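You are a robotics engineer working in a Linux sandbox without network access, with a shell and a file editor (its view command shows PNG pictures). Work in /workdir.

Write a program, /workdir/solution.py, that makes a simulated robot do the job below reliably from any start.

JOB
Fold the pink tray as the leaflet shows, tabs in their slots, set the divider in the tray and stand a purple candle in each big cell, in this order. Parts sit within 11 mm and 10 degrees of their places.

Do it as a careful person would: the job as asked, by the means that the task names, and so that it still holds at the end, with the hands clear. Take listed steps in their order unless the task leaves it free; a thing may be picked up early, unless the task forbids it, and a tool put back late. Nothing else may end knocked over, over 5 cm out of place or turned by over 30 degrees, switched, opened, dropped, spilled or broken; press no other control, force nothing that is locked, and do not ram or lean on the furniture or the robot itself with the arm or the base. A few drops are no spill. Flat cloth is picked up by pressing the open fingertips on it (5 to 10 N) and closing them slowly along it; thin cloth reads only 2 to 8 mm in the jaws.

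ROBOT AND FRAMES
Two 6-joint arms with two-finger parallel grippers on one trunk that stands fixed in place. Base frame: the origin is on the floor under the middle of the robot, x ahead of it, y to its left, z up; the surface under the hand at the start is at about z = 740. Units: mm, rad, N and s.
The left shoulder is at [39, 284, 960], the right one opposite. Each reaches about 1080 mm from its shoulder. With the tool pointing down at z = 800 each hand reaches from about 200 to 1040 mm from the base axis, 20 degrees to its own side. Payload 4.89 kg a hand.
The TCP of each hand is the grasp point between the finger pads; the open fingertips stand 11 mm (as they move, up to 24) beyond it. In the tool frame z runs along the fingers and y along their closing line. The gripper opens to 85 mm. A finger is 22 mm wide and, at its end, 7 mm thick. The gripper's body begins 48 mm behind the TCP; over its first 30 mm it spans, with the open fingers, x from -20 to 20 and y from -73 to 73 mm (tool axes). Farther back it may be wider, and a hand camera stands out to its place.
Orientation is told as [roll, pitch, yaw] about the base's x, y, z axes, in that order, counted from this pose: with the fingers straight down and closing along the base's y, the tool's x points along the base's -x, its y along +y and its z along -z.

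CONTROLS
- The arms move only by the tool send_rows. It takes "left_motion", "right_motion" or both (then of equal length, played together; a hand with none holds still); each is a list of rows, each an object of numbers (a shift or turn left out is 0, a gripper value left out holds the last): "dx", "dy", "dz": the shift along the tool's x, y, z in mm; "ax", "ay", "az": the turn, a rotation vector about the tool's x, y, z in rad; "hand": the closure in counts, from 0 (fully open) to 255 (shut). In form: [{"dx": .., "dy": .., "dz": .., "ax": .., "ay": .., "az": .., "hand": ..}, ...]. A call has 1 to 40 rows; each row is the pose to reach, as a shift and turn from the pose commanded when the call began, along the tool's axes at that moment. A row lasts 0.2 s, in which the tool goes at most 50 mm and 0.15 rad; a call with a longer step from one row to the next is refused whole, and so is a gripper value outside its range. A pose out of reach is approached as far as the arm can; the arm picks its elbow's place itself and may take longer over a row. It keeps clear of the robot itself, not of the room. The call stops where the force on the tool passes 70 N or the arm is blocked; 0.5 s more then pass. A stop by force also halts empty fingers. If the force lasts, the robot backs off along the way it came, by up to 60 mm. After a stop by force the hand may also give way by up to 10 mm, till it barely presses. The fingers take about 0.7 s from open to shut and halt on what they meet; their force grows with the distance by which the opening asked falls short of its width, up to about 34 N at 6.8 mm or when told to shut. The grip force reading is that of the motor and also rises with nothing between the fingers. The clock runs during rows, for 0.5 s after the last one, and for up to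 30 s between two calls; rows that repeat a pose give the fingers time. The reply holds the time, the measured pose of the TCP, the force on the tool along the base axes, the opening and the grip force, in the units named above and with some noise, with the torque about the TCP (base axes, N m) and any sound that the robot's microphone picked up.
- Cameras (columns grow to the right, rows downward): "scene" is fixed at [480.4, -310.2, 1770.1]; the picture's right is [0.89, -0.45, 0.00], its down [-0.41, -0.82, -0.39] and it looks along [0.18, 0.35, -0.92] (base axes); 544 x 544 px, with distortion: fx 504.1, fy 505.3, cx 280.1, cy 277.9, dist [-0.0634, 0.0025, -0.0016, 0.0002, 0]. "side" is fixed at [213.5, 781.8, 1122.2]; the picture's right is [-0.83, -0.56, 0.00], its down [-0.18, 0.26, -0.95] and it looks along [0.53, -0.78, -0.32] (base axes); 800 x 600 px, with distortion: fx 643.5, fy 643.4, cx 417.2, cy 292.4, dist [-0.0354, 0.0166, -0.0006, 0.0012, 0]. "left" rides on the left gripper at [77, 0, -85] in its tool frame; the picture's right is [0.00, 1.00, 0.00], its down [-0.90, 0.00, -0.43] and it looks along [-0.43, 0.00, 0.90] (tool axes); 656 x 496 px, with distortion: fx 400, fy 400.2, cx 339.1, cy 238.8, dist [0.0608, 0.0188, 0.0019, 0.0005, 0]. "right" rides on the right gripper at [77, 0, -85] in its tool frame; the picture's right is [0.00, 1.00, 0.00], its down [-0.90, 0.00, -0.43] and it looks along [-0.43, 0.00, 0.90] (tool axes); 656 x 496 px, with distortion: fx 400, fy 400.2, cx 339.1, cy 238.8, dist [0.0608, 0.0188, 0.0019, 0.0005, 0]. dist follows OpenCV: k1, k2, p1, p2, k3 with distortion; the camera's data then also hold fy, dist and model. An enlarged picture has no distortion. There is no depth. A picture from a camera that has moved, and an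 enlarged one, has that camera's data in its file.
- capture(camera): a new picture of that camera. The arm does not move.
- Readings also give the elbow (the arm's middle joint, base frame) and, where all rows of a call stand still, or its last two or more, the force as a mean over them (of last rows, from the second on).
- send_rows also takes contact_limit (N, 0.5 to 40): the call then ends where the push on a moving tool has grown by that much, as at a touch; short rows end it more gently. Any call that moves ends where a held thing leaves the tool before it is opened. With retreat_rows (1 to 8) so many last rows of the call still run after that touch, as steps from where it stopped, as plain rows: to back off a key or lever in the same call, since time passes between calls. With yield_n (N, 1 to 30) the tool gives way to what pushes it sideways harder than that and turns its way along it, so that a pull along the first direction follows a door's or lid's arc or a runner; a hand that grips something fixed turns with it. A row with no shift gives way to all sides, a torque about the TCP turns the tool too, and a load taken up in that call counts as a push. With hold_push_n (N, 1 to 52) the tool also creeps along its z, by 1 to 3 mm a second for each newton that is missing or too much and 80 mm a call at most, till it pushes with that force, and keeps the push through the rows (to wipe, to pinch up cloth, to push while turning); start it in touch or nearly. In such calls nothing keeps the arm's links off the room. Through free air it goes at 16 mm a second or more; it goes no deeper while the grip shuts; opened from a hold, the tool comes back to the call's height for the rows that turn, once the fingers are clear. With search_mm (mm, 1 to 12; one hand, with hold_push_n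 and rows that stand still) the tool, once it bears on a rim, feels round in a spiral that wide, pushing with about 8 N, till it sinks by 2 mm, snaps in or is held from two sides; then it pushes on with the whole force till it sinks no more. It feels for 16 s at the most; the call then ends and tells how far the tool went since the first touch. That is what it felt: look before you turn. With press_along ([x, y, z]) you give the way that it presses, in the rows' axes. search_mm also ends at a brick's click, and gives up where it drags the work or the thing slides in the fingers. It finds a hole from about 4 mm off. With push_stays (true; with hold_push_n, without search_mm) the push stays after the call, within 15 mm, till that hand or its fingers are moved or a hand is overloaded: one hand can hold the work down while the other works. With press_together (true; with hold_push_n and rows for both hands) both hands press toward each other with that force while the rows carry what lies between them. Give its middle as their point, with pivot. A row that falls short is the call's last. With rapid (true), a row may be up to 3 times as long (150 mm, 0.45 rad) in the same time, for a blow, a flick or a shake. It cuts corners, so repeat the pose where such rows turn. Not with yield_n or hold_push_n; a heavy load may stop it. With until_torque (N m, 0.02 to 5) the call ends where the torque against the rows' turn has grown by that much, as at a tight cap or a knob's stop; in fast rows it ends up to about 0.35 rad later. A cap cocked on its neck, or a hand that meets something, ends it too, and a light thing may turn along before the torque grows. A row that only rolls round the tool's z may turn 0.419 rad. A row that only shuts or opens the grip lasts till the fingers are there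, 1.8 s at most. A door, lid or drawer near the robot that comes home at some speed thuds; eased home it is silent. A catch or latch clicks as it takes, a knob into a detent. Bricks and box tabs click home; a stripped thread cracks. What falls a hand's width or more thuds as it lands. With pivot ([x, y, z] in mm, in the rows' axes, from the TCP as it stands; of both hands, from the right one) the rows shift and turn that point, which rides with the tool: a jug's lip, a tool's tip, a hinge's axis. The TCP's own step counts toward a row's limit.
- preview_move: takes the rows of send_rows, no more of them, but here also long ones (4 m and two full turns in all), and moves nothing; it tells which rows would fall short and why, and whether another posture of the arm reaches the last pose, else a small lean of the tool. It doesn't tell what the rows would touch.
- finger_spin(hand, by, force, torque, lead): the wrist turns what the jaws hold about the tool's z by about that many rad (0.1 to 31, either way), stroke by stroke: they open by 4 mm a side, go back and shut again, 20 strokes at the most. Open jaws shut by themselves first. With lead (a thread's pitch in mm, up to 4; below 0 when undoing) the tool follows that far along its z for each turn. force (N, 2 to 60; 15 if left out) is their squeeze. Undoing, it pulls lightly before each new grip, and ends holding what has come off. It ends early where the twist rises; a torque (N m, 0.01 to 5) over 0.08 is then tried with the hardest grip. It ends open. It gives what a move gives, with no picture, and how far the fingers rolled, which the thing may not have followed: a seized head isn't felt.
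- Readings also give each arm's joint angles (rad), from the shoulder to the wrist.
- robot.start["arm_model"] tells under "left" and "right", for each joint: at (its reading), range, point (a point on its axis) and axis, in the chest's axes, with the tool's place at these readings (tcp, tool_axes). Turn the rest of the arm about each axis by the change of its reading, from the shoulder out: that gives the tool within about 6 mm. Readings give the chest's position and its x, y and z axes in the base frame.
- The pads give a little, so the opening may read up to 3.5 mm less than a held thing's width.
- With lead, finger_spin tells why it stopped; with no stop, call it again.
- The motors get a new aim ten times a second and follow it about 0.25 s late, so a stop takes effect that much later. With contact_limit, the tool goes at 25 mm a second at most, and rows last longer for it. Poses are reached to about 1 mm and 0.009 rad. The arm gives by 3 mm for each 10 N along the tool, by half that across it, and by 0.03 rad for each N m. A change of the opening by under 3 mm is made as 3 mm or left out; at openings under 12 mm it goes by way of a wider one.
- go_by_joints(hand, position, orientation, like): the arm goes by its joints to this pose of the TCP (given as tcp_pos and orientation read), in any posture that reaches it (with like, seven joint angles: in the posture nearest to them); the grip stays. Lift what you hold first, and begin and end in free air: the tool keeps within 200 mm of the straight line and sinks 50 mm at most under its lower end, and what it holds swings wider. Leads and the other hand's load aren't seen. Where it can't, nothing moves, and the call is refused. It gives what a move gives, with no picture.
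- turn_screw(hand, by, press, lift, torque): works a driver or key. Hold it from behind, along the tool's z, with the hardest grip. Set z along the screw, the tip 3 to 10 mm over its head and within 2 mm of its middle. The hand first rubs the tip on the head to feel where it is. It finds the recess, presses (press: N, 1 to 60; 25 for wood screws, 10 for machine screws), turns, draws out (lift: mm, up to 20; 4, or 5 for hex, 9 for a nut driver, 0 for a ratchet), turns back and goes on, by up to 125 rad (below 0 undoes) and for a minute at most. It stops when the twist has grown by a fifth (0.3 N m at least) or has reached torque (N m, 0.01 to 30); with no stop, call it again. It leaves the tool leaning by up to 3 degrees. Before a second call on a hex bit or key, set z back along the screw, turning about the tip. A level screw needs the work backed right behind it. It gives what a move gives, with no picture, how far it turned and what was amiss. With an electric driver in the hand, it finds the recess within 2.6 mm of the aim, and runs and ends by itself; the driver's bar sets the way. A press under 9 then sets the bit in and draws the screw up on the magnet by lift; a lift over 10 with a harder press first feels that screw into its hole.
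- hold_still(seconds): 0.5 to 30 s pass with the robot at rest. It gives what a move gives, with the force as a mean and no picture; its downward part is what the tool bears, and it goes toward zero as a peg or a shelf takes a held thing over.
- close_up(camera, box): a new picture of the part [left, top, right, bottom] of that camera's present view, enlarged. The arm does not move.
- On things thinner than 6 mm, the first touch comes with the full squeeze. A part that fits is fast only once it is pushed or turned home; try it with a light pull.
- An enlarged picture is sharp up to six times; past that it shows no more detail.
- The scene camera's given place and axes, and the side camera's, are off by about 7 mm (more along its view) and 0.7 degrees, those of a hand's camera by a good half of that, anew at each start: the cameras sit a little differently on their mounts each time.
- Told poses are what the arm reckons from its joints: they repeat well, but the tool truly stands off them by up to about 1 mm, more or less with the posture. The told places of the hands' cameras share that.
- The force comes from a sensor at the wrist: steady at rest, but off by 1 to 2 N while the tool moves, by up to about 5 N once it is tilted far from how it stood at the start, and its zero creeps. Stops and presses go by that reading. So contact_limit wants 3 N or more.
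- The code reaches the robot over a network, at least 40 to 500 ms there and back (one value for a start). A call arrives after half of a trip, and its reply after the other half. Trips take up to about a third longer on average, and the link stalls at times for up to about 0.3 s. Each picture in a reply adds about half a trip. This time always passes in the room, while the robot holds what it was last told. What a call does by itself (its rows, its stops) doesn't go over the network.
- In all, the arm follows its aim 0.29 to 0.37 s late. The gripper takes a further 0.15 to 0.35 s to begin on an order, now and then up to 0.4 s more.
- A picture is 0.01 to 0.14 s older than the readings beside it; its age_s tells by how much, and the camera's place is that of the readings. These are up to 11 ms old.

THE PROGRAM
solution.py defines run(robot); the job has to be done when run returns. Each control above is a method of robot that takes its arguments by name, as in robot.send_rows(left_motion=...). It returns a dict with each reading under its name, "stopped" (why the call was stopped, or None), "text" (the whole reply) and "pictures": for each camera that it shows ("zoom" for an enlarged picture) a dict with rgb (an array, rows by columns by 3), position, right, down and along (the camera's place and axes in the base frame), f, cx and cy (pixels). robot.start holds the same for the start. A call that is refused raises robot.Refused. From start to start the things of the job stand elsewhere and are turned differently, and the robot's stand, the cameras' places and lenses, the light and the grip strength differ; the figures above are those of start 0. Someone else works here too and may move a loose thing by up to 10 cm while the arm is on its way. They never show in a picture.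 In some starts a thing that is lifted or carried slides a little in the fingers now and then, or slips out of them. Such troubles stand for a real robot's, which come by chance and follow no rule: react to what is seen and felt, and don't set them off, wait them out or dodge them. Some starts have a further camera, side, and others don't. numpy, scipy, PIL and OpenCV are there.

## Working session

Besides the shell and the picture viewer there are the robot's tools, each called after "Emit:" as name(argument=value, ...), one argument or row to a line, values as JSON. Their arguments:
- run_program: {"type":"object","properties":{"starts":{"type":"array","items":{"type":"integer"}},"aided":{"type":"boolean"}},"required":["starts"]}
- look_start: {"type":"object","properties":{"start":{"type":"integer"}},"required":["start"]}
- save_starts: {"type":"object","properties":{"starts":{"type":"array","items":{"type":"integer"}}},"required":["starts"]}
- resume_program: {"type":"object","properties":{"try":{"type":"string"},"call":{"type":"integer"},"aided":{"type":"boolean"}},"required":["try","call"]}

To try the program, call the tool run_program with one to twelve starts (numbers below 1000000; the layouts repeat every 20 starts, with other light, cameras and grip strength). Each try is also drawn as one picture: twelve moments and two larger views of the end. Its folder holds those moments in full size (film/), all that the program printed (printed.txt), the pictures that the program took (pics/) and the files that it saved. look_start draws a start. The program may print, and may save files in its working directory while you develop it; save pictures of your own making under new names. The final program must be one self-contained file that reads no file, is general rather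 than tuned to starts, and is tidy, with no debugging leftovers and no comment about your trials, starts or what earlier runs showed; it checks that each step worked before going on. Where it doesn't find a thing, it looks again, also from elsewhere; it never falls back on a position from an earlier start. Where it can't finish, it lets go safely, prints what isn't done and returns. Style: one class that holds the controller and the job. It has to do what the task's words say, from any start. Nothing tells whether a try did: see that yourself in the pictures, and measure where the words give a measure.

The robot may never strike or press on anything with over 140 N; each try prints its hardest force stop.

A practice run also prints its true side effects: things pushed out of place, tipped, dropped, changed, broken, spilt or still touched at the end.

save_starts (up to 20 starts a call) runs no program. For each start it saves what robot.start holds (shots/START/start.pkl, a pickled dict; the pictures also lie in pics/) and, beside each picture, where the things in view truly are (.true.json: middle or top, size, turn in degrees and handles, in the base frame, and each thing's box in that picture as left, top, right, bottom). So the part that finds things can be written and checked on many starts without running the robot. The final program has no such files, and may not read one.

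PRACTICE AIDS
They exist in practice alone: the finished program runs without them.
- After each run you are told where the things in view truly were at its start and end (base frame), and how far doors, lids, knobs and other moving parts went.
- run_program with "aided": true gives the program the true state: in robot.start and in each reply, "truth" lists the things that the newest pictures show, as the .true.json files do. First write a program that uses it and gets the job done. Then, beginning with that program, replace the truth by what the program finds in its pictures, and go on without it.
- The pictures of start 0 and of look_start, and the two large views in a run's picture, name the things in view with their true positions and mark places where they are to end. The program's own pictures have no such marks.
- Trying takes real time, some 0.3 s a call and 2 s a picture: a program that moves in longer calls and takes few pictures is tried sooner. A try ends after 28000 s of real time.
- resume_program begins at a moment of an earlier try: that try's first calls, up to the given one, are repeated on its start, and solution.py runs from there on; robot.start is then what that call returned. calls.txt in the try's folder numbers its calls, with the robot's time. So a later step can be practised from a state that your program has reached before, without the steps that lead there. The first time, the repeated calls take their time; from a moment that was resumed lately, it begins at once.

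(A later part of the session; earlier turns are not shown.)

View /tmp/m0.png

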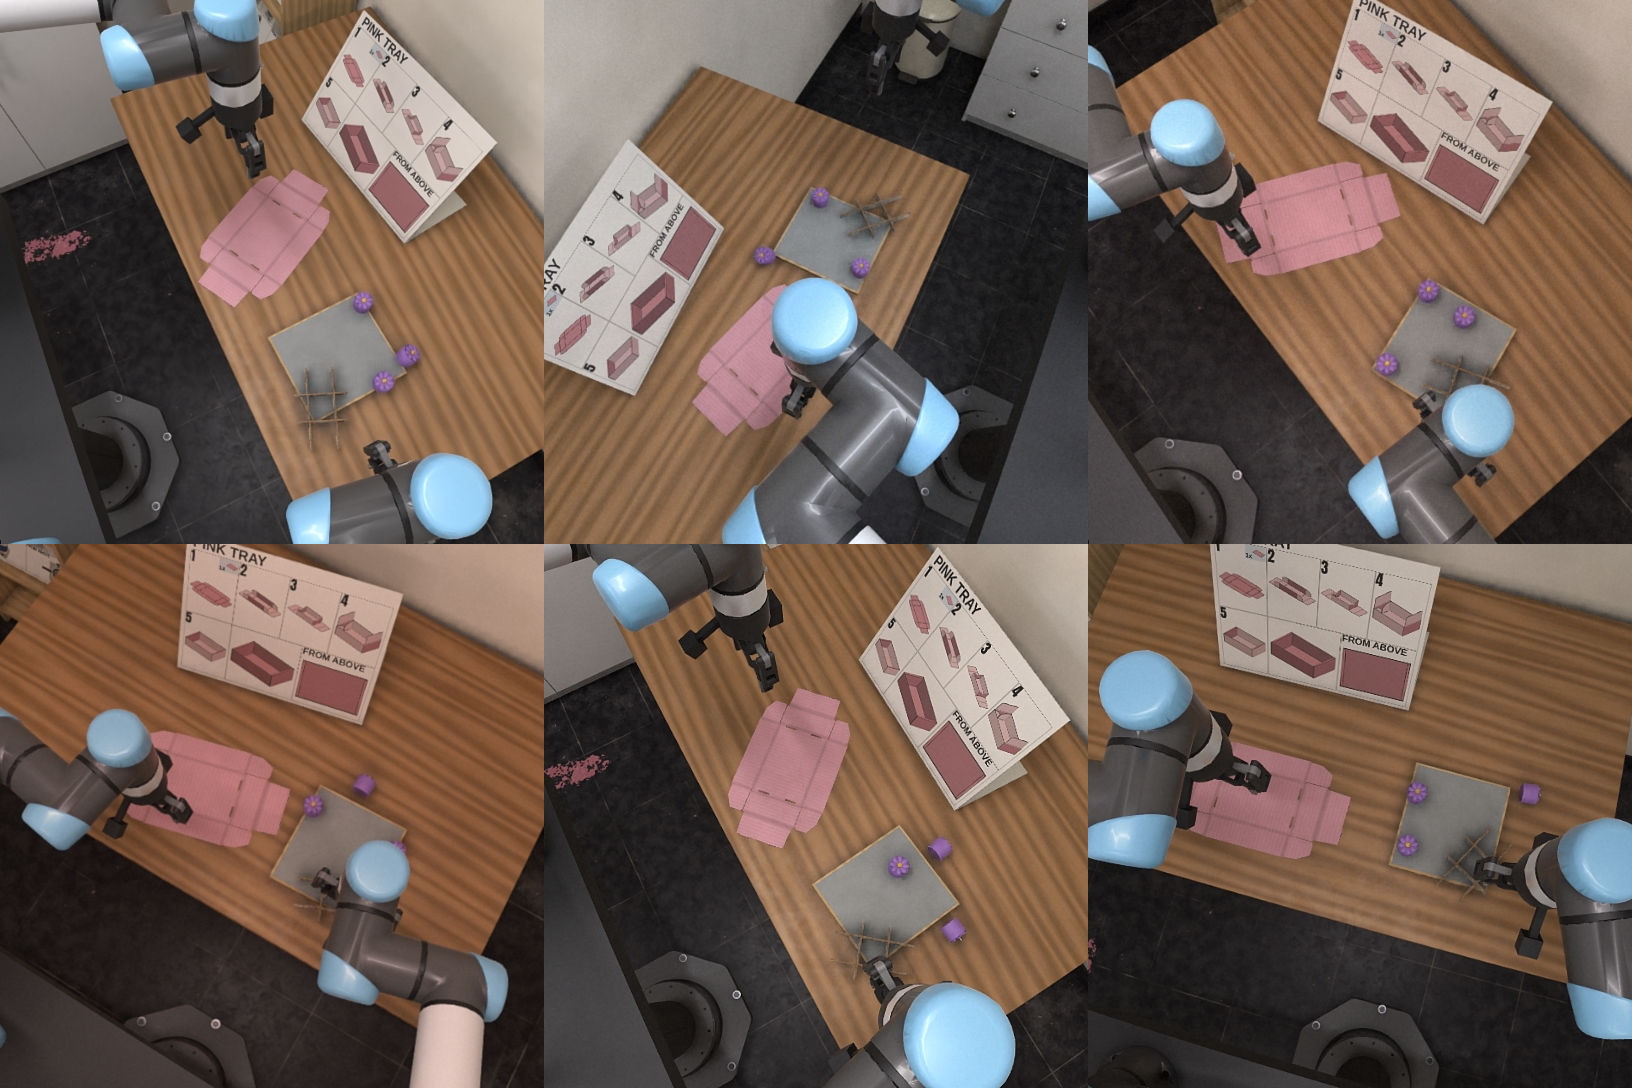

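View /tmp/m6.png

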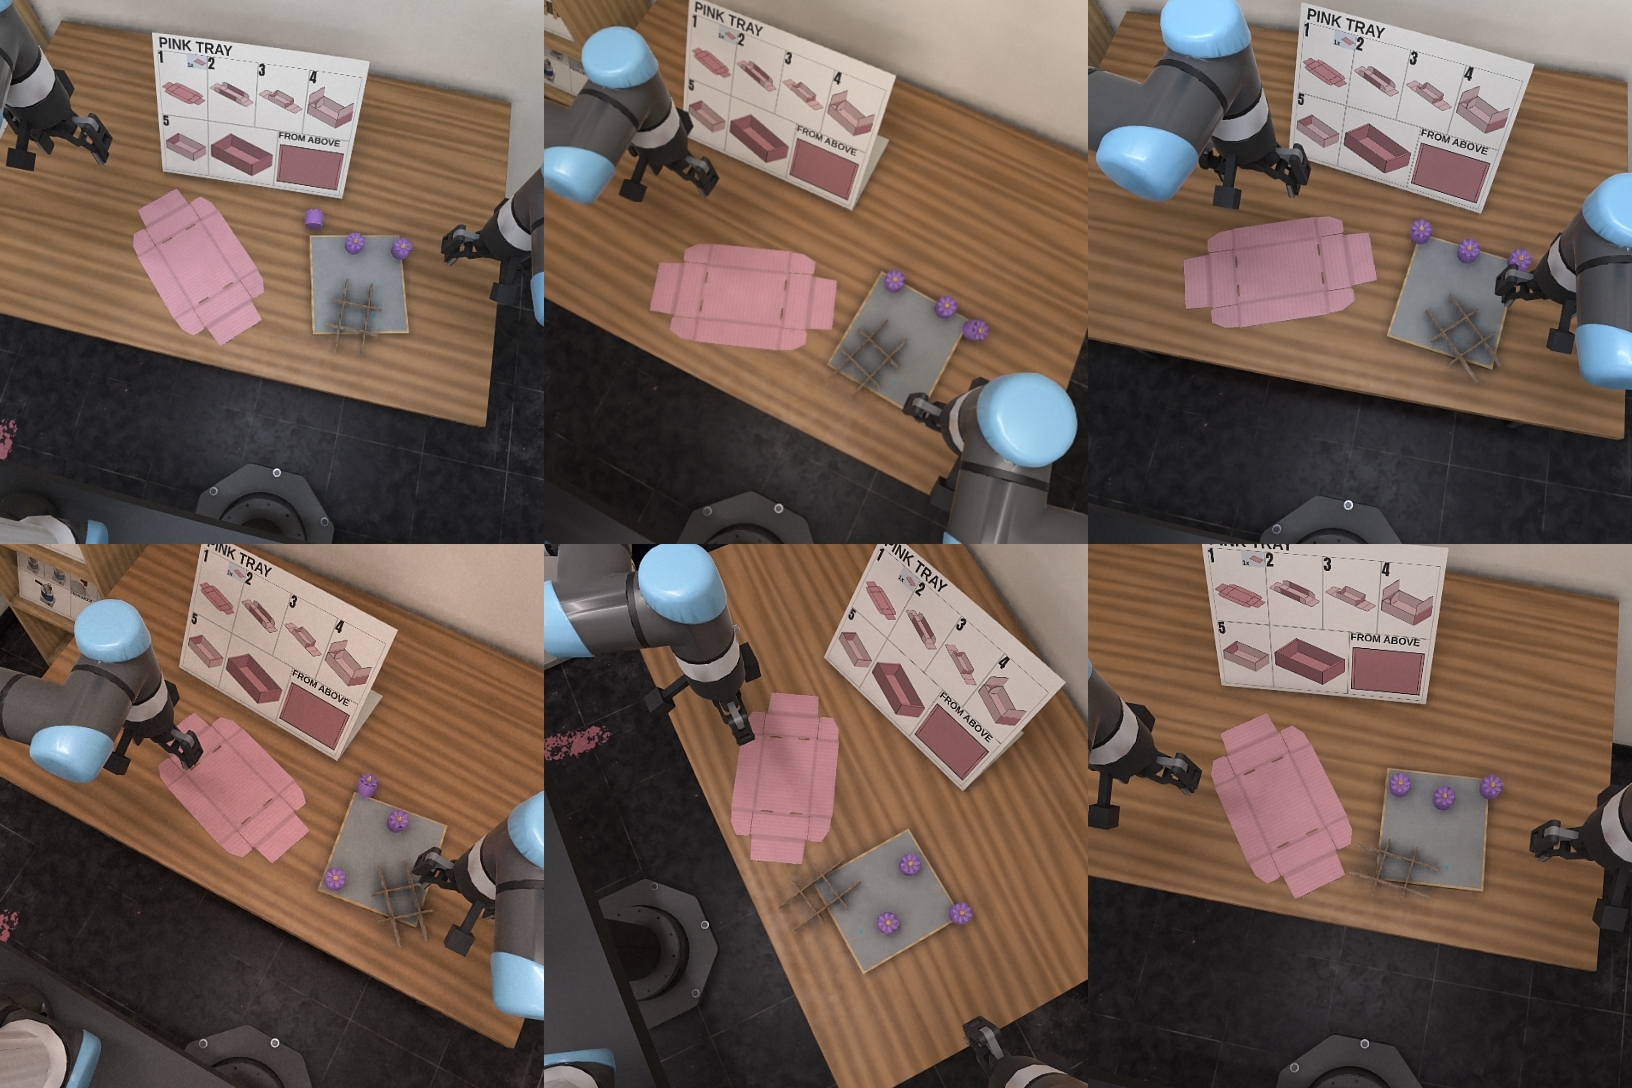

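View /tmp/m12.png

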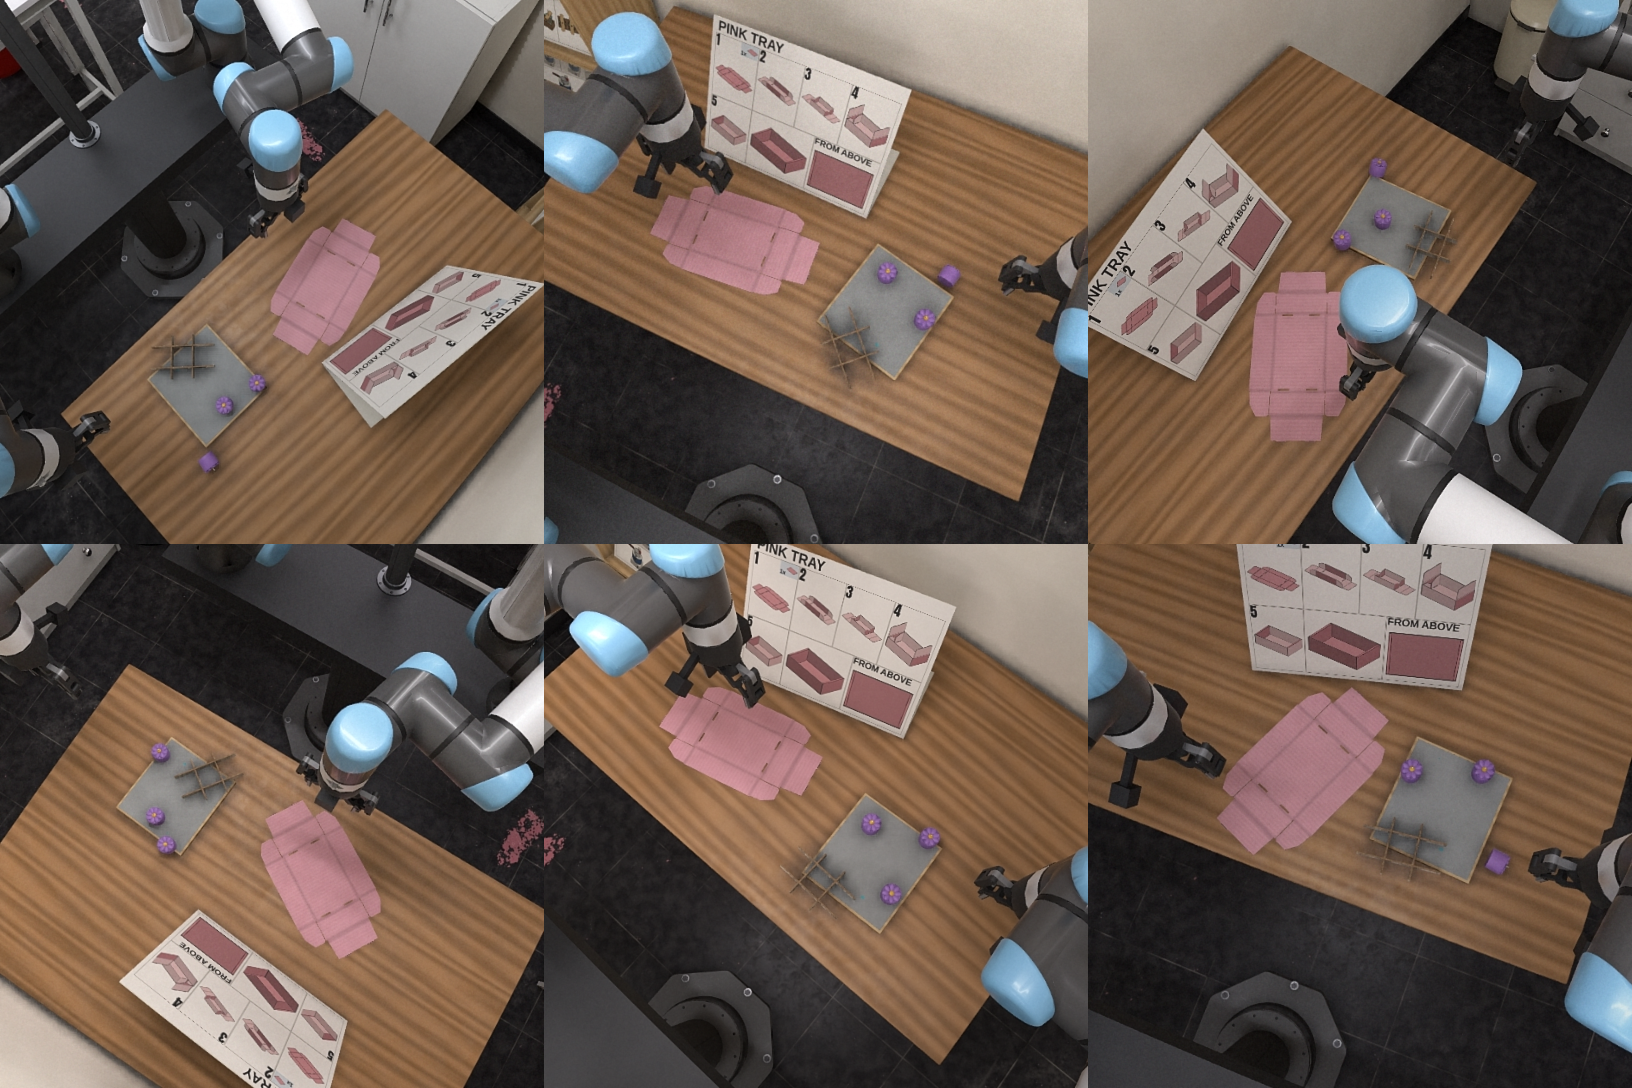

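```bash
cd /workdir; mkdir -p dev; cat > solution.py <<'E'
import numpy as np, os, sys, pickle
from scipy.spatial.transform import Rotation as Rot
from PIL import Image
R0=np.diag([-1.,1,-1])
def ori2R(o): return Rot.from_euler('xyz',o).as_matrix()@R0
class B:
    def __init__(s,robot):
        s.r=robot; s.last=robot.start
    def pose(s,h): return np.array(s.last[h+'_tcp_pos'],float), ori2R(s.last[h+'_orientation'])
    def move(s,h,p,R,hand=None,**kw):
        p0,Ra=s.pose(h)
        d=Ra.T@(np.array(p)-p0); rv=Rot.from_matrix(Ra.T@R).as_rotvec()
        n=int(max(np.linalg.norm(d)/40,np.linalg.norm(rv)/.13))+1
        rows=[]
        for i in range(1,n+1):
            f=i/n
            row=dict(zip(['dx','dy','dz','ax','ay','az'],map(float,np.r_[d*f,rv*f])))
            if hand is not None: row['hand']=hand
            rows.append(row)
        s.last=s.r.send_rows(**{h+'_motion':rows},**kw)
        print(s.last['text'], list(s.last['pictures']))
def run(robot):
    print(os.getcwd(), os.listdir('.'), sys.version, dir(robot))
    print(robot.start.keys())
    for t in robot.start.get('truth',[]): print(t)
    b=B(robot)
    b.move('left',[620,200,1000],ori2R([0,0,0]))
    r=robot.capture(camera='left'); print(r.keys(), r['text'])
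    r=robot.close_up(camera='side',box=[0,150,320,420]); print(r['text']); print({k:v for k,v in r['pictures']['zoom'].items() if k!='rgb'}, r['pictures']['zoom']['rgb'].shape)
    b.move('left',[700,220,1000],ori2R([0,-0.9,0]))
    b.move('left',[700,220,1000],ori2R([0,-1.4,0]))
    robot.capture(camera='left')
    b.move('left',[740,190,900],ori2R([0,0.3,0]))
    robot.capture(camera='left')
    b.move('right',[680,-210,900],ori2R([0,0.3,0]))
    robot.capture(camera='right')
    b.move('right',[850,-200,880],ori2R([0,0.3,0]))
    r=robot.capture(camera='right')
    for t in r.get('truth',[]): print(t)
E
```

```text
(no output)
```

Emit:
run_program(
  starts=[0],
  aided=true,
)

```text
start 0: the program ran to its end; ended at 16 s after 12 calls; force stops 0; side effects: none; picture: runs/002_start0/film.png
truly, at the start (base frame, mm): pink tray middle [688.0, 191.0, 741.0], turned -152.0 degrees; card divider middle [616.0, -213.0, 762.0], turned 67.0 degrees; blossom candle middle [796.0, -60.0, 773.0], turned -64.0 degrees; blossom candle middle [826.0, -200.0, 766.0], turned -106.0 degrees; blossom candle middle [749.0, -224.0, 773.0], turned 178.0 degrees; pink tray front wall middle [651.0, 261.0, 741.0], turned to -0.0 degrees (shut 90.0, open 0.0); pink tray right outer wall middle [591.0, 140.0, 741.0], turned to 0.0 degrees (shut 90.0, open 0.0); pink tray right front ear middle [556.0, 209.0, 741.0], turned to -0.0 degrees (shut 90.0, open 0.0); pink tray back wall middle [725.0, 121.0, 741.0], turned to -0.0 degrees (shut 90.0, open 0.0); pink tray right wall top middle [569.0, 127.0, 741.0], turned to -0.0 degrees (shut 90.0, open 0.0); pink tray right back ear middle [630.0, 72.0, 741.0], turned to -0.0 degrees (shut 90.0, open 0.0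); pink tray right inner wall middle [546.0, 116.0, 741.0], turned to -0.0 degrees (shut 90.0, open 0.0); pink tray left outer wall middle [785.0, 242.0, 741.0], turned to 0.0 degrees (shut 90.0, open 0.0); pink tray left front ear middle [746.0, 310.0, 741.0], turned to -0.0 degrees (shut 90.0, open 0.0); candle board middle [697.0, -131.0, 746.0], turned -89.0 degrees; pink tray left wall top middle [807.0, 255.0, 741.0], turned to -0.0 degrees (shut 90.0, open 0.0)
truly, at the end (base frame, mm): pink tray middle [688.0, 191.0, 741.0], turned -152.0 degrees; card divider middle [616.0, -213.0, 762.0], turned 67.0 degrees; blossom candle middle [796.0, -60.0, 773.0], turned -64.0 degrees; blossom candle middle [826.0, -200.0, 766.0], turned -106.0 degrees; blossom candle middle [749.0, -224.0, 773.0], turned 178.0 degrees; pink tray left outer wall middle [785.0, 242.0, 741.0], turned to 0.0 degrees (shut 90.0, open 0.0); pink tray back wall middle [725.0, 121.0, 741.0], turned to -0.0 degrees (shut 90.0, open 0.0); pink tray left back ear middle [820.0, 173.0, 741.0], turned to 0.0 degrees (shut 90.0, open 0.0); pink tray left wall top middle [807.0, 255.0, 741.0], turned to -0.0 degrees (shut 90.0, open 0.0); pink tray front wall middle [651.0, 261.0, 741.0], turned to -0.0 degrees (shut 90.0, open 0.0); pink tray left inner wall middle [830.0, 266.0, 741.0], turned to -0.0 degrees (shut 90.0, open 0.0); pink tray left front ear middle [746.0, 310.0, 741.0], turned to -0.0 degrees (shut 90.0, open 0.0); candle board middle [697.0, -131.0, 746.0], turned -89.0 degrees; pink tray right outer wall middle [591.0, 140.0, 741.0], turned to 0.0 degrees (shut 90.0, open 0.0); pink tray right back ear middle [630.0, 72.0, 741.0], turned to -0.0 degrees (shut 90.0, open 0.0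); pink tray right wall top middle [569.0, 127.0, 741.0], turned to -0.0 degrees (shut 90.0, open 0.0)
truly, parts that move: pink tray front wall turns from 90 (shut) to 0 (open) degrees: -0 at the start, -0 to -0 on the way, -0 at the end; pink tray right outer wall turns from 90 (shut) to 0 (open) degrees: 0 at the start, 0 to 0 on the way, 0 at the end; pink tray right front ear turns from 90 (shut) to 0 (open) degrees: -0 at the start, -0 to -0 on the way, -0 at the end; pink tray back wall turns from 90 (shut) to 0 (open) degrees: -0 at the start, -0 to -0 on the way, -0 at the end; pink tray right wall top turns from 90 (shut) to 0 (open) degrees: -0 at the start, -0 to -0 on the way, -0 at the end; pink tray right back ear turns from 90 (shut) to 0 (open) degrees: -0 at the start, -0 to -0 on the way, -0 at the end; pink tray right inner wall turns from 90 (shut) to 0 (open) degrees: -0 at the start, -0 to -0 on the way, -0 at the end; pink tray left outer wall turns from 90 (shut) to 0 (open) degrees: 0 at the start, 0 to 0 on the way, 0 at the end
0, 40.0], 'yaw': -64.0, 'tilt': 0, 'foot_top_z': [753.0, 793.0]}
{'name': 'blossom candle', 'centre': [826.0, -200.0, 766.0], 'size': [40.0, 40.0, 40.0], 'yaw': -106.0, 'tilt': 29, 'foot_top_z': [736.0, 796.0]}
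{'name': 'blossom candle', 'centre': [749.0, -224.0, 773.0], 'size': [40.0, 40.0, 40.0], 'yaw': 178.0, 'tilt': 0, 'foot_top_z': [753.0, 793.0]}
{'name': 'pink tray left outer wall', 'centre': [785.0, 242.0, 741.0], 'moves': 'turns', 'axis': [0.47, -0.88, 0.0], 'pivot': [764.0, 231.0, 741.0], 'now': 0.0, 'shut_open': [90.0, 0.0]}
{'name': 'pink tray back wall', 'centre': [725.0, 121.0, 741.0], 'moves': 'turns', 'axis': [-0.88, -0.47, 0.0], 'pivot': [714.0, 142.0, 741.0], 'now': -0.0, 'shut_open': [90.0, 0.0]}
{'name': 'pink tray left back ear', 'centre': [820.0, 173.0, 741.0], 'handles': [[835.0, 185.0, 741.0]], 'moves': 'turns', 'axis': [0.47, -0.88, 0.0], 'pivot': [799.0, 160.0, 741.0], 'now': 0.0, 'shut_open': [90.0, 0.0]}
{'name': 'pink tray left wall top', 'centre': [807.0, 255.0, 741.0], 'moves': 'turns', 'axis': [0.47, -0.88, 0.0], 'pivot': [805.0, 253.0, 741.0], 'now': -0.0, 'shut_open': [90.0, 0.0]}
{'name': 'pink tray front wall', 'centre': [651.0, 261.0, 741.0], 'moves': 'turns', 'axis': [0.88, 0.47, 0.0], 'pivot': [662.0, 240.0, 741.0], 'now': -0.0, 'shut_open': [90.0, 0.0]}
{'name': 'pink tray left inner wall', 'centre': [830.0, 266.0, 741.0], 'handles': [[843.0, 274.0, 741.0]], 'moves': 'turns', 'axis': [0.47, -0.88, 0.0], 'pivot': [809.0, 256.0, 741.0], 'now': -0.0, 'shut_open': [90.0, 0.0]}
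{'name': 'pink tray left front ear', 'centre': [746.0, 310.0, 741.0], 'handles': [[766.0, 316.0, 741.0]], 'moves': 'turns', 'axis': [0.47, -0.88, 0.0], 'pivot': [724.0, 301.0, 741.0], 'now': -0.0, 'shut_open': [90.0, 0.0]}
{'name': 'candle board', 'centre': [697.0, -131.0, 746.0], 'size': [200.0, 220.0, 13.0], 'yaw': -89.0, 'tilt': 0, 'foot_top_z': [740.0, 753.0]}
{'name': 'pink tray right outer wall', 'centre': [591.0, 140.0, 741.0], 'moves': 'turns', 'axis': [-0.47, 0.88, 0.0], 'pivot': [612.0, 151.0, 741.0], 'now': 0.0, 'shut_open': [90.0, 0.0]}
{'name': 'pink tray right back ear', 'centre': [630.0, 72.0, 741.0], 'handles': [[610.0, 66.0, 741.0]], 'moves': 'turns', 'axis': [-0.47, 0.88, 0.0], 'pivot': [652.0, 81.0, 741.0], 'now': -0.0, 'shut_open': [90.0, 0.0]}
{'name': 'pink tray right wall top', 'centre': [569.0, 127.0, 741.0], 'moves': 'turns', 'axis': [-0.47, 0.88, 0.0], 'pivot': [571.0, 129.0, 741.0], 'now': -0.0, 'shut_open': [90.0, 0.0]}
```

```bash
cd /workdir; ls -R runs/002_start0; head -c 9000 runs/002_start0/printed.txt; cat runs/002_start0/calls.txt
```

```text
runs/002_start0:
calls.txt
film
film.png
pics
printed.txt
solution.py

runs/002_start0/film:
00_0s.png
01_0s.png
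02_6s.png
03_6s.png
04_6s.png
05_6s.png
06_13s.png
07_13s.png
08_13s.png
09_13s.png
10_16s.png
11_16s.png

runs/002_start0/pics:
000_left.json
000_left.png
000_right.json
000_right.png
000_scene.json
000_scene.png
000_side.json
000_side.png
002_left.json
002_left.png
003_zoom.json
003_zoom.png
007_left.json
007_left.png
009_left.json
009_left.png
012_right.json
012_right.png
014_right.json
014_right.png
/workdir/runs/002_start0 ['.link', 'solution.py', 'printed.txt', 'pics'] 3.13.15 (main, Aug  5 2026, 12:25:43) [GCC 15.3.0] ['Refused', '__class__', '__delattr__', '__dict__', '__dir__', '__doc__', '__eq__', '__firstlineno__', '__format__', '__ge__', '__getattr__', '__getattribute__', '__getstate__', '__gt__', '__hash__', '__init__', '__init_subclass__', '__le__', '__lt__', '__module__', '__ne__', '__new__', '__reduce__', '__reduce_ex__', '__repr__', '__setattr__', '__sizeof__', '__static_attributes__', '__str__', '__subclasshook__', '__weakref__', '_answer', '_n', 'start']
dict_keys(['stopped', 'text', 'time_s', 'left_tcp_pos', 'left_orientation', 'left_contact_force', 'left_moment', 'left_grip_width', 'left_finger_force', 'left_joint angles', 'left_elbow', 'right_tcp_pos', 'right_orientation', 'right_contact_force', 'right_moment', 'right_grip_width', 'right_finger_force', 'right_joint angles', 'right_elbow', 'chest position', 'chest axes', 'truth', 'pictures', 'arm_model'])
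{'name': 'pink tray', 'centre': [688.0, 191.0, 741.0], 'size': [171.0, 112.0, 2.0], 'yaw': -152.0, 'tilt': 0, 'foot_top_z': [740.0, 742.0]}
{'name': 'card divider', 'centre': [616.0, -213.0, 762.0], 'size': [156.0, 106.0, 18.0], 'yaw': 67.0, 'tilt': 0, 'foot_top_z': [753.0, 771.0]}
{'name': 'blossom candle', 'centre': [796.0, -60.0, 773.0], 'size': [40.0, 40.0, 40.0], 'yaw': -64.0, 'tilt': 0, 'foot_top_z': [753.0, 793.0]}
{'name': 'blossom candle', 'centre': [826.0, -200.0, 766.0], 'size': [40.0, 40.0, 40.0], 'yaw': -106.0, 'tilt': 29, 'foot_top_z': [736.0, 796.0]}
{'name': 'blossom candle', 'centre': [749.0, -224.0, 773.0], 'size': [40.0, 40.0, 40.0], 'yaw': 178.0, 'tilt': 0, 'foot_top_z': [753.0, 793.0]}
{'name': 'pink tray front wall', 'centre': [651.0, 261.0, 741.0], 'moves': 'turns', 'axis': [0.88, 0.47, 0.0], 'pivot': [662.0, 240.0, 741.0], 'now': -0.0, 'shut_open': [90.0, 0.0]}
{'name': 'pink tray right outer wall', 'centre': [591.0, 140.0, 741.0], 'moves': 'turns', 'axis': [-0.47, 0.88, 0.0], 'pivot': [612.0, 151.0, 741.0], 'now': 0.0, 'shut_open': [90.0, 0.0]}
{'name': 'pink tray right front ear', 'centre': [556.0, 209.0, 741.0], 'handles': [[541.0, 197.0, 741.0]], 'moves': 'turns', 'axis': [-0.47, 0.88, 0.0], 'pivot': [577.0, 222.0, 741.0], 'now': -0.0, 'shut_open': [90.0, 0.0]}
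{'name': 'pink tray back wall', 'centre': [725.0, 121.0, 741.0], 'moves': 'turns', 'axis': [-0.88, -0.47, 0.0], 'pivot': [714.0, 142.0, 741.0], 'now': -0.0, 'shut_open': [90.0, 0.0]}
{'name': 'pink tray right wall top', 'centre': [569.0, 127.0, 741.0], 'moves': 'turns', 'axis': [-0.47, 0.88, 0.0], 'pivot': [571.0, 129.0, 741.0], 'now': -0.0, 'shut_open': [90.0, 0.0]}
{'name': 'pink tray right back ear', 'centre': [630.0, 72.0, 741.0], 'handles': [[610.0, 66.0, 741.0]], 'moves': 'turns', 'axis': [-0.47, 0.88, 0.0], 'pivot': [652.0, 81.0, 741.0], 'now': -0.0, 'shut_open': [90.0, 0.0]}
{'name': 'pink tray right inner wall', 'centre': [546.0, 116.0, 741.0], 'handles': [[533.0, 108.0, 741.0]], 'moves': 'turns', 'axis': [-0.47, 0.88, 0.0], 'pivot': [567.0, 126.0, 741.0], 'now': -0.0, 'shut_open': [90.0, 0.0]}
{'name': 'pink tray left outer wall', 'centre': [785.0, 242.0, 741.0], 'moves': 'turns', 'axis': [0.47, -0.88, 0.0], 'pivot': [764.0, 231.0, 741.0], 'now': 0.0, 'shut_open': [90.0, 0.0]}
{'name': 'pink tray left front ear', 'centre': [746.0, 310.0, 741.0], 'handles': [[766.0, 316.0, 741.0]], 'moves': 'turns', 'axis': [0.47, -0.88, 0.0], 'pivot': [724.0, 301.0, 741.0], 'now': -0.0, 'shut_open': [90.0, 0.0]}
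{'name': 'candle board', 'centre': [697.0, -131.0, 746.0], 'size': [200.0, 220.0, 13.0], 'yaw': -89.0, 'tilt': 0, 'foot_top_z': [740.0, 753.0]}
{'name': 'pink tray left wall top', 'centre': [807.0, 255.0, 741.0], 'moves': 'turns', 'axis': [0.47, -0.88, 0.0], 'pivot': [805.0, 253.0, 741.0], 'now': -0.0, 'shut_open': [90.0, 0.0]}
time_s: 1.2
left_tcp_pos: [619.8, 200.2, 1000.2]
left_orientation: [0.0, -0.002, 0.0]
left_contact_force: [0.4, 0.3, 0.0]
left_moment: [-0.02, 0.07, 0.02]
left_grip_width: 85.2
left_finger_force: 0.1
left_joint angles: [0.148, 0.274, 0.0, 1.627, 1.902, 1.571, 0.148]
left_elbow: [173.0, 396.0, 1368.9]
right_tcp_pos: [619.7, -387.8, 979.3]
right_orientation: [0.0, 0.0, -0.002]
right_contact_force: [0.4, 0.1, -0.2]
right_moment: [-0.03, 0.05, 0.0]
right_grip_width: 85.2
right_finger_force: 0.2
right_joint angles: [-0.185, 0.199, 0.0, 1.778, 1.979, 1.569, -0.182]
right_elbow: [143.8, -429.1, 1376.9]
left joints allow a turn about the tool's z of: [3.142, -2.793]
chest position: [0.2, 0.1, 960.1]
chest axes: [[1.0, 0.0, 0.0], [0.0, 1.0, 0.0], [0.0, 0.0, 1.0]] []
dict_keys(['stopped', 'text', 'taken', 'truth', 'pictures']) taken
2.20 times; it has an f, cx and cy of its own
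{'position': array([ 213.5,  781.8, 1122.2]), 'right': array([-0.8262, -0.5633,  0.    ]), 'down': array([-0.1777,  0.2606, -0.949 ]), 'along': array([ 0.5346, -0.7841, -0.3154]), 'f': 1412.7, 'cx': 933.5, 'cy': 316.8, 'age_s': 0.104} (602, 800, 3)
time_s: 4.6
left_tcp_pos: [700.6, 220.0, 999.3]
left_orientation: [-0.004, -0.897, 0.0]
left_contact_force: [2.0, -1.5, 1.6]
left_moment: [0.17, 0.37, 0.2]
left_grip_width: 85.2
left_finger_force: 0.1
left_joint angles: [0.14, 0.349, 0.0, 2.044, 3.285, 1.677, 0.089]
left_elbow: [203.0, 392.8, 1359.1]
right_tcp_pos: [619.6, -387.9, 979.3]
right_orientation: [0.0, -0.001, -0.002]
right_contact_force: [0.4, -0.3, -0.1]
right_moment: [0.02, 0.06, -0.02]
right_grip_width: 85.2
right_finger_force: 0.0
right_joint angles: [-0.185, 0.199, 0.0, 1.778, 1.979, 1.571, -0.182]
right_elbow: [143.8, -429.1, 1376.9]
left joints allow a turn about the tool's z of: [3.142, -2.967]
chest position: [0.2, 0.1, 960.1]
chest axes: [[1.0, 0.0, 0.0], [0.0, 1.0, 0.0001], [0.0, -0.0001, 1.0]] []
time_s: 6.3
left_tcp_pos: [699.7, 219.7, 1000.6]
left_orientation: [0.011, -1.394, -0.011]
left_contact_force: [2.5, -1.5, 2.0]
left_moment: [0.09, 0.32, 0.29]
left_grip_width: 85.2
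left_finger_force: 0.0
left_joint angles: [0.161, 0.632, 0.0, 2.091, 4.115, 1.73, 0.026]
left_elbow: [306.9, 372.8, 1303.1]
right_tcp_pos: [619.7, -387.8, 979.3]
right_orientation: [0.0, -0.001, -0.002]
right_contact_force: [0.7, -0.3, -0.3]
right_moment: [0.03, 0.1, -0.02]
right_grip_width: 85.2
right_finger_force: 0.1
right_joint angles: [-0.185, 0.199, 0.0, 1.778, 1.979, 1.571, -0.182]
right_elbow: [143.8, -429.1, 1376.9]
left joints allow a turn about the tool's z of: [2.967, -2.967]
chest position: [0.3, 0.2, 960.1]
chest axes: [[1.0, 0.0, -0.0001], [0.0, 1.0, -0.0001], [0.0001, 0.0001, 1.0]] []
time_s: 10.4
left_tcp_pos: [740.6, 190.0, 900.1]
left_orientation: [0.002, 0.288, 0.0]
left_contact_force: [0.3, 0.4, -0.5]
left_moment: [-0.05, 0.06, 0.02]
left_grip_width: 85.2
left_finger_force: 0.1
left_joint angles: [0.126, 0.777, 0.0, 1.058, 1.55, 1.538, 0.122]
left_elbow: [354.8, 374.8, 1263.1]
right_tcp_pos: [619.6, -387.8, 979.3]
right_orientation: [0.0, -0.001, -0.002]
right_contact_force: [0.7, -0.1, -0.7]
right_moment: [0.03, 0.1, 0.01]
right_grip_width: 85.2
right_finger_force: 0.0
right_joint angles: [-0.185, 0.199, 0.0, 1.778, 1.979, 1.571, -0.182]
right_elbow: [143.8, -429.1, 1376.9]
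left joints allow a turn about the tool's z of: [3.142, -2.793]
chest position: [0.2, 0.1, 960.1]
chest axes: [[1.0, -0.0001, 0.0], [0.0001, 1.0, 0.0], [0.0, 0.0, 1.0]] []
time_s: 13.2
left_tcp_pos: [740.8, 190.7, 900.1]
left_orientation: [0.002, 0.288, 0.002]
left_contact_force: [0.0, 0.4, -0.4]
left_moment: [-0.06, -0.01, 0.02]
left_grip_width: 85.2
left_finger_force: 0.1
left_joint angles: [0.126, 0.777, 0.0, 1.058, 1.55, 1.538, 0.122]
left_elbow: [354.9, 376.1, 1263.0]
right_tcp_pos: [679.7, -209.8, 900.1]
right_orientation: [-0.001, 0.3, -0.002]
right_contact_force: [1.5, -0.9, 0.5]
right_moment: [0.13, 0.17, -0.03]
right_grip_width: 85.2
right_finger_force: 0.1
right_joint angles: [0.108, 0.628, 0.0, 1.318, 1.646, 1.539, 0.106]
right_elbow: [307.2, -386.0, 1304.0]
right joints allow a turn about the tool's z of: [2.967, -3.142]
chest position: [0.2, 0.1, 960.1]
chest axes: [[1.0, 0.0002, 0.0], [-0.0002, 1.0, 0.0001], [0.0, -0.0001, 1.0]] []
time_s: 15.7
left_tcp_pos: [740.8, 190.4, 900.0]
left_orientation: [0.002, 0.288, 0.002]
left_contact_force: [-0.2, 0.3, -0.6]
left_moment: [-0.05, 0.0, 0.01]
left_grip_width: 85.2
left_finger_force: 0.0
left_joint angles: [0.126, 0.777, 0.0, 1.058, 1.55, 1.538, 0.122]
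left_elbow: [354.9, 376.1, 1263.0]
right_tcp_pos: [850.4, -200.1, 880.3]
right_orientation: [0.0, 0.3, -0.002]
right_contact_force: [0.9, -0.7, 0.4]
right_moment: [0.07, 0.13, -0.02]
right_grip_width: 85.2
right_finger_force: 0.1
right_joint angles: [0.098, 1.175, 0.0, 0.353, 1.229, 1.541, 0.096]
right_elbow: [449.9, -374.1, 1123.9]
right joints allow a turn about the tool's z of: [2.967, -3.142]
chest position: [0.3, 0.1, 960.1]
chest axes: [[1.0, 0.0001, 0.0], [-0.0001, 1.0, 0.0], [0.0, 0.0, 1.0]] []
{'name': 'pink tray', 'centre': [688.0, 191.0, 741.0], 'size': [171.0, 112.0, 2.0], 'yaw': -152.01 1.2 s send_rows
2 1.7 s capture
3 2.2 s close_up
4 4.6 s send_rows
5 6.3 s send_rows
6 6.6 s capture
7 10.4 s send_rows
8 10.8 s capture
9 13.2 s send_rows
10 13.5 s capture
11 15.7 s send_rows
12 16.0 s capture
```

View /workdir/runs/002_start0/film.png

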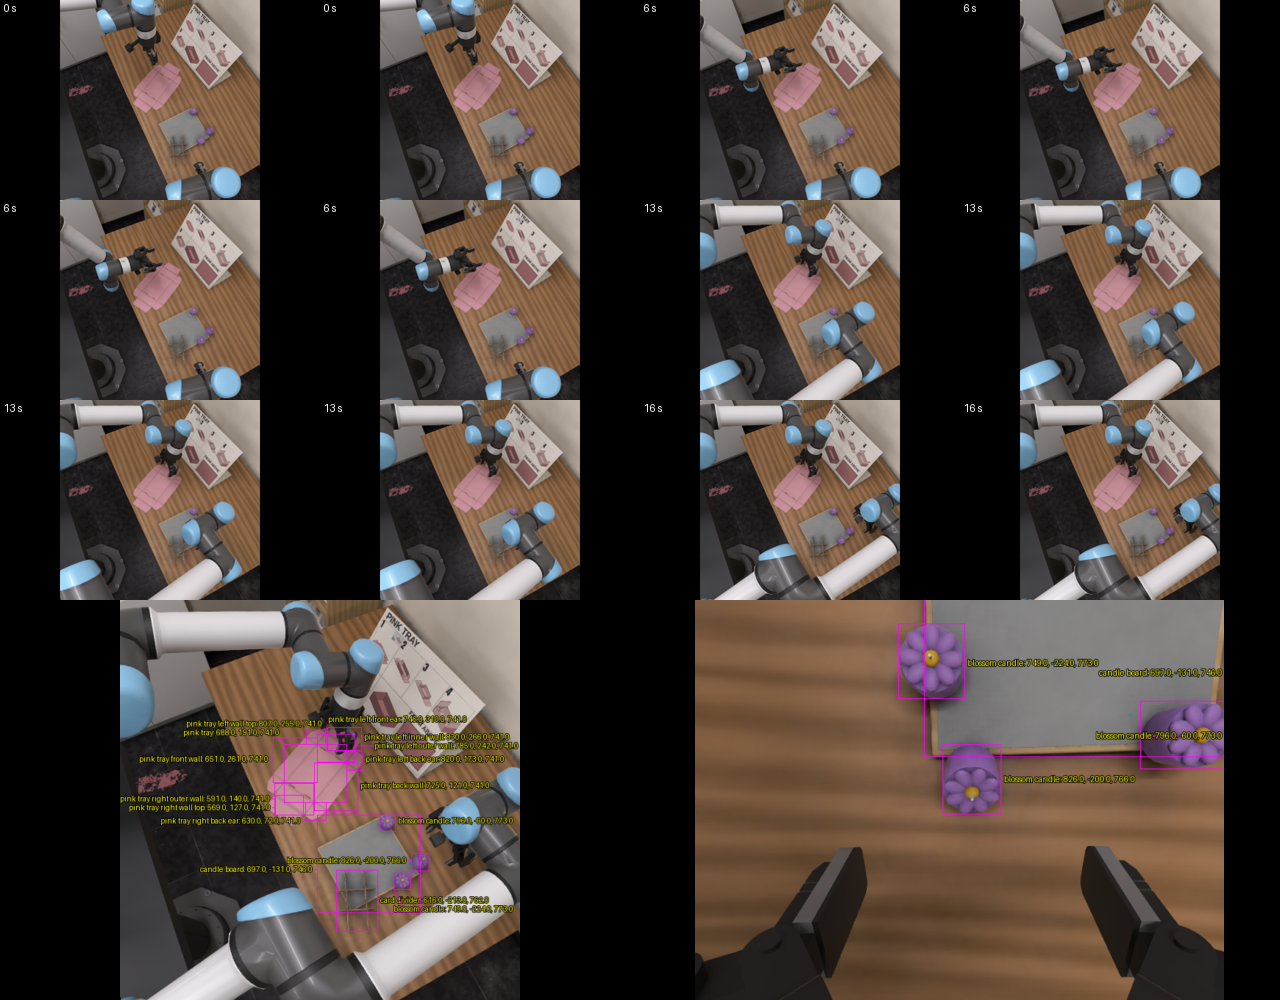

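View /workdir/runs/002_start0/pics/003_zoom.png

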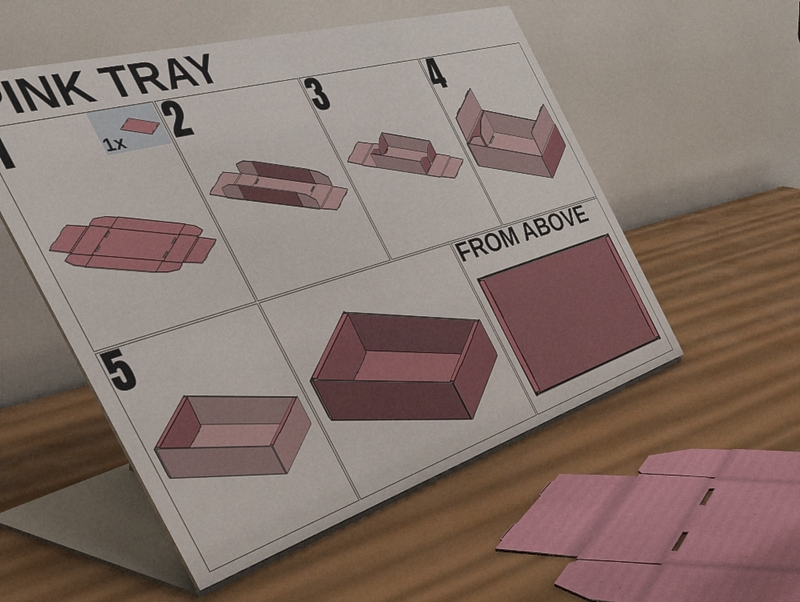

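View /workdir/runs/002_start0/pics/007_left.png

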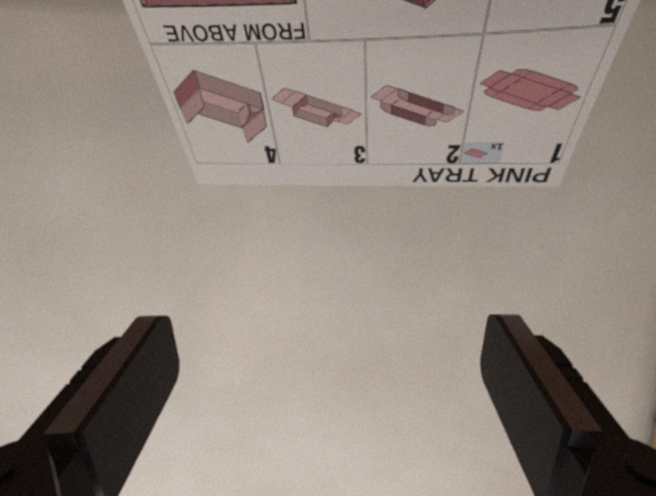

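View /workdir/runs/002_start0/pics/009_left.png

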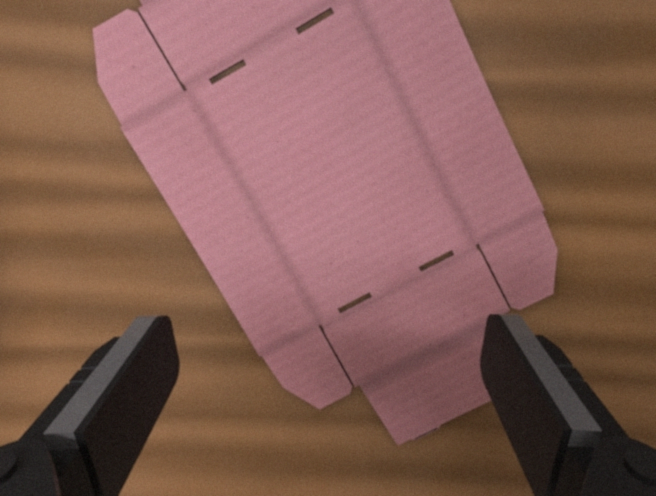

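View /workdir/runs/002_start0/pics/012_right.png

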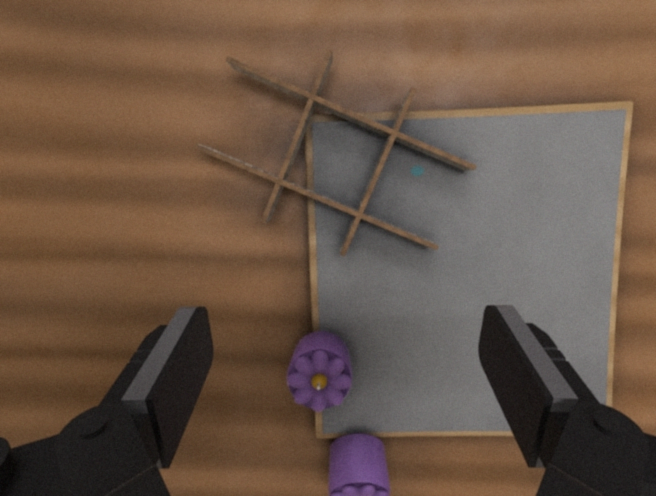

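```bash
cd /workdir; cat > dev/lib.py <<'E'
import numpy as np, os, sys, pickle, json
import cv2
from scipy.spatial.transform import Rotation as Rot
np.set_printoptions(precision=1,suppress=True,linewidth=160)
R0=np.diag([-1.,1,-1])
D=np.pi/180
def ori2R(o): return Rot.from_euler('xyz',o).as_matrix()@R0
def Rz(a): return Rot.from_euler('z',a).as_matrix()
def rv(v): return Rot.from_rotvec(v).as_matrix()
def A(*a): return np.array(a,float)
class B:
    def __init__(s,robot):
        s.r=robot; s.last=robot.start; s.truth={}
        s.cmd={h:s.pose(h) for h in('left','right')}
        s.hand={'left':0,'right':0}
        s.note(robot.start); s.k=0
    def note(s,r):
        for t in r.get('truth',[]): s.truth[t['name']]=t
        s.tl=r.get('truth',[])
    def pose(s,h): return np.array(s.last[h+'_tcp_pos'],float), ori2R(s.last[h+'_orientation'])
    def F(s,h): return np.array(s.last[h+'_contact_force'])
    def rows(s,h,path):
        p0,Ra=s.cmd[h]; out=[]
        for w in path:
            p,R=w[0],w[1]
            d=Ra.T@(np.array(p)-p0); r=Rot.from_matrix(Ra.T@R).as_rotvec()
            row=dict(zip(['dx','dy','dz','ax','ay','az'],map(float,np.r_[d,r])))
            if len(w)>2 and w[2] is not None: row['hand']=float(w[2])
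            out.append(row)
        return out
    def play(s,paths,tag='',**kw):
        n=max(len(p) for p in paths.values())
        paths={h:list(p)+[p[-1]]*(n-len(p)) for h,p in paths.items()}
        for i in range(0,n,40):
            s.last=s.r.send_rows(**{h+'_motion':s.rows(h,p[i:i+40]) for h,p in paths.items()},**kw)
            s.note(s.last)
            st=s.last['stopped']
            for h,p in paths.items():
                w=p[i:i+40][-1]
                s.cmd[h]=s.pose(h) if (st or 'hold_push_n' in kw) else (np.array(w[0],float),w[1])
            extra=[l for l in s.last['text'].split('\n') if not l.startswith(('left_','right_','chest','time_s','left joints','right joints'))]
            if tag or st or extra:
                print(tag,'t=%.1f'%s.last['time_s'],*['%s p=%s err=%s F=%s w=%.1f'%(h[0],s.pose(h)[0],s.pose(h)[0]-paths[h][i:i+40][-1][0],s.F(h),s.last[h+'_grip_width']) for h in paths],st or '',extra or '')
            if st: break
        return s.last
    def line(s,a,b,step=40,astep=.13,hand=None):
        p0,Ra=a[:2]; p,R=b[:2]; p=np.array(p,float)
        r=Rot.from_matrix(Ra.T@R).as_rotvec()
        n=int(max(np.linalg.norm(p-p0)/step,np.linalg.norm(r)/astep))+1
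        return [(p0+(p-p0)*i/n,Ra@rv(r*i/n),hand) for i in range(1,n+1)]
    def move(s,h,p,R=None,hand=None,step=40,astep=.13,tag='',wait=0,**kw):
        if R is None: R=s.cmd[h][1]
        path=s.line(s.cmd[h],(p,R),step,astep,hand)
        return s.play({h:path+[path[-1]]*wait},tag,**kw)
    def angles(s,cam='scene'):
        r=s.r.capture(camera=cam); s.note(r); s.show()
    def show(s):
        out=[]
        for t in s.tl:
            if 'now' in t: out.append('%s=%.0f'%(''.join(w[0] for w in t['name'].split()[2:]),t['now']))
            elif t['name']=='pink tray': out.append('tray %s %s tilt %s'%(t['centre'],t['yaw'],t['tilt']))
        print('   ',' '.join(sorted(out)))
    def zoom(s,p,size=150,cam='side'):
        c=s.r.start['pictures'].get(cam) if s.r.start.get('pictures') else None
        if c is None: c=s.r.capture(camera=cam)['pictures'][cam]
        d=np.array(p)-c['position']; z=d@c['along']
        u=c['cx']+c['f']*(d@c['right'])/z; v=c['cy']+c['f']*(d@c['down'])/z; w=size*c['f']/z
        H,W=c['rgb'].shape[:2]
        r=s.r.close_up(camera=cam,box=[int(max(0,u-w)),int(max(0,v-w*.75)),int(min(W,u+w)),int(min(H,v+w*.75))]); s.note(r); s.show()
        return r
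E
cat > dev/mk.sh <<'E'
#!/bin/bash
cat /workdir/dev/lib.py "$@" > /workdir/solution.py
E
chmod +x dev/mk.sh
cat > dev/sheet.py <<'E'
import sys,glob,os
from PIL import Image, ImageDraw
run=sys.argv[1]
if run=='last': run=sorted(glob.glob('/workdir/runs/*'))[-1]
elif not os.path.exists(run): run=glob.glob('/workdir/runs/%03d_*'%int(run))[0]
pat=sys.argv[2] if len(sys.argv)>2 else 'zoom'
cols=int(sys.argv[3]) if len(sys.argv)>3 else 3
fs=[f for f in sorted(glob.glob(run+'/pics/*.png')) if any(p in os.path.basename(f) for p in pat.split(',')) and not os.path.basename(f).startswith('000')]
if len(sys.argv)>4: fs=eval('fs[%s]'%sys.argv[4])
W=1560//cols; H=W*3//4
S=Image.new('RGB',(W*cols,H*((len(fs)+cols-1)//cols)))
for i,f in enumerate(fs):
    im=Image.open(f).convert('RGB'); im.thumbnail((W,H)) if im.width>W or im.height>H else None
    ImageDraw.Draw(im).text((3,3),os.path.basename(f),fill=(255,255,0))
    S.paste(im,(i%cols*W,i//cols*H))
S.save('/tmp/sheet.png'); print(len(fs),S.size)
E
cat > dev/e1.py <<'E'
def run(robot):
    b=B(robot)
    t=b.truth['pink tray']; c=A(*t['centre'][:2],740); yaw=t['yaw']*D
    if np.cos(yaw)<0: yaw+=np.pi
    T=Rz(yaw); W=lambda u,v,z:c+T@A(u,v,z)
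    Rd=T@R0
    # picture from straight above
    R=T@ori2R([0,0.44,0])
    b.move('left',W(0,0,330)-R@A(77,0,-85),R,tag='look'); robot.capture(camera='left')
    for u in (-120,100):
        b.move('left',W(u,0,200)-R@A(77,0,-85),R,tag='look'); robot.capture(camera='left')
    # finger tip lengths
    b.move('left',W(0,170,60),Rd)
    for hand in (0,64,128,192,255):
        b.move('left',W(0,170,32),Rd,hand=hand,wait=4)
        b.move('left',W(0,170,0),Rd,step=2,contact_limit=4,tag='touch %d'%hand)
        r=robot.hold_still(seconds=0.5); print(r['left_tcp_pos'],r['left_contact_force'])
    b.move('left',W(0,170,32),Rd,tag='up')
    b.move('left',W(0,0,32),Rd,tag='over')
    b.move('left',W(0,0,0),Rd,step=2,contact_limit=4,tag='touch card')
    b.zoom(W(0,0,40),100)
    b.move('left',W(0,0,100),Rd,tag='over')
E
dev/mk.sh dev/e1.py
```

```text
(no output)
```

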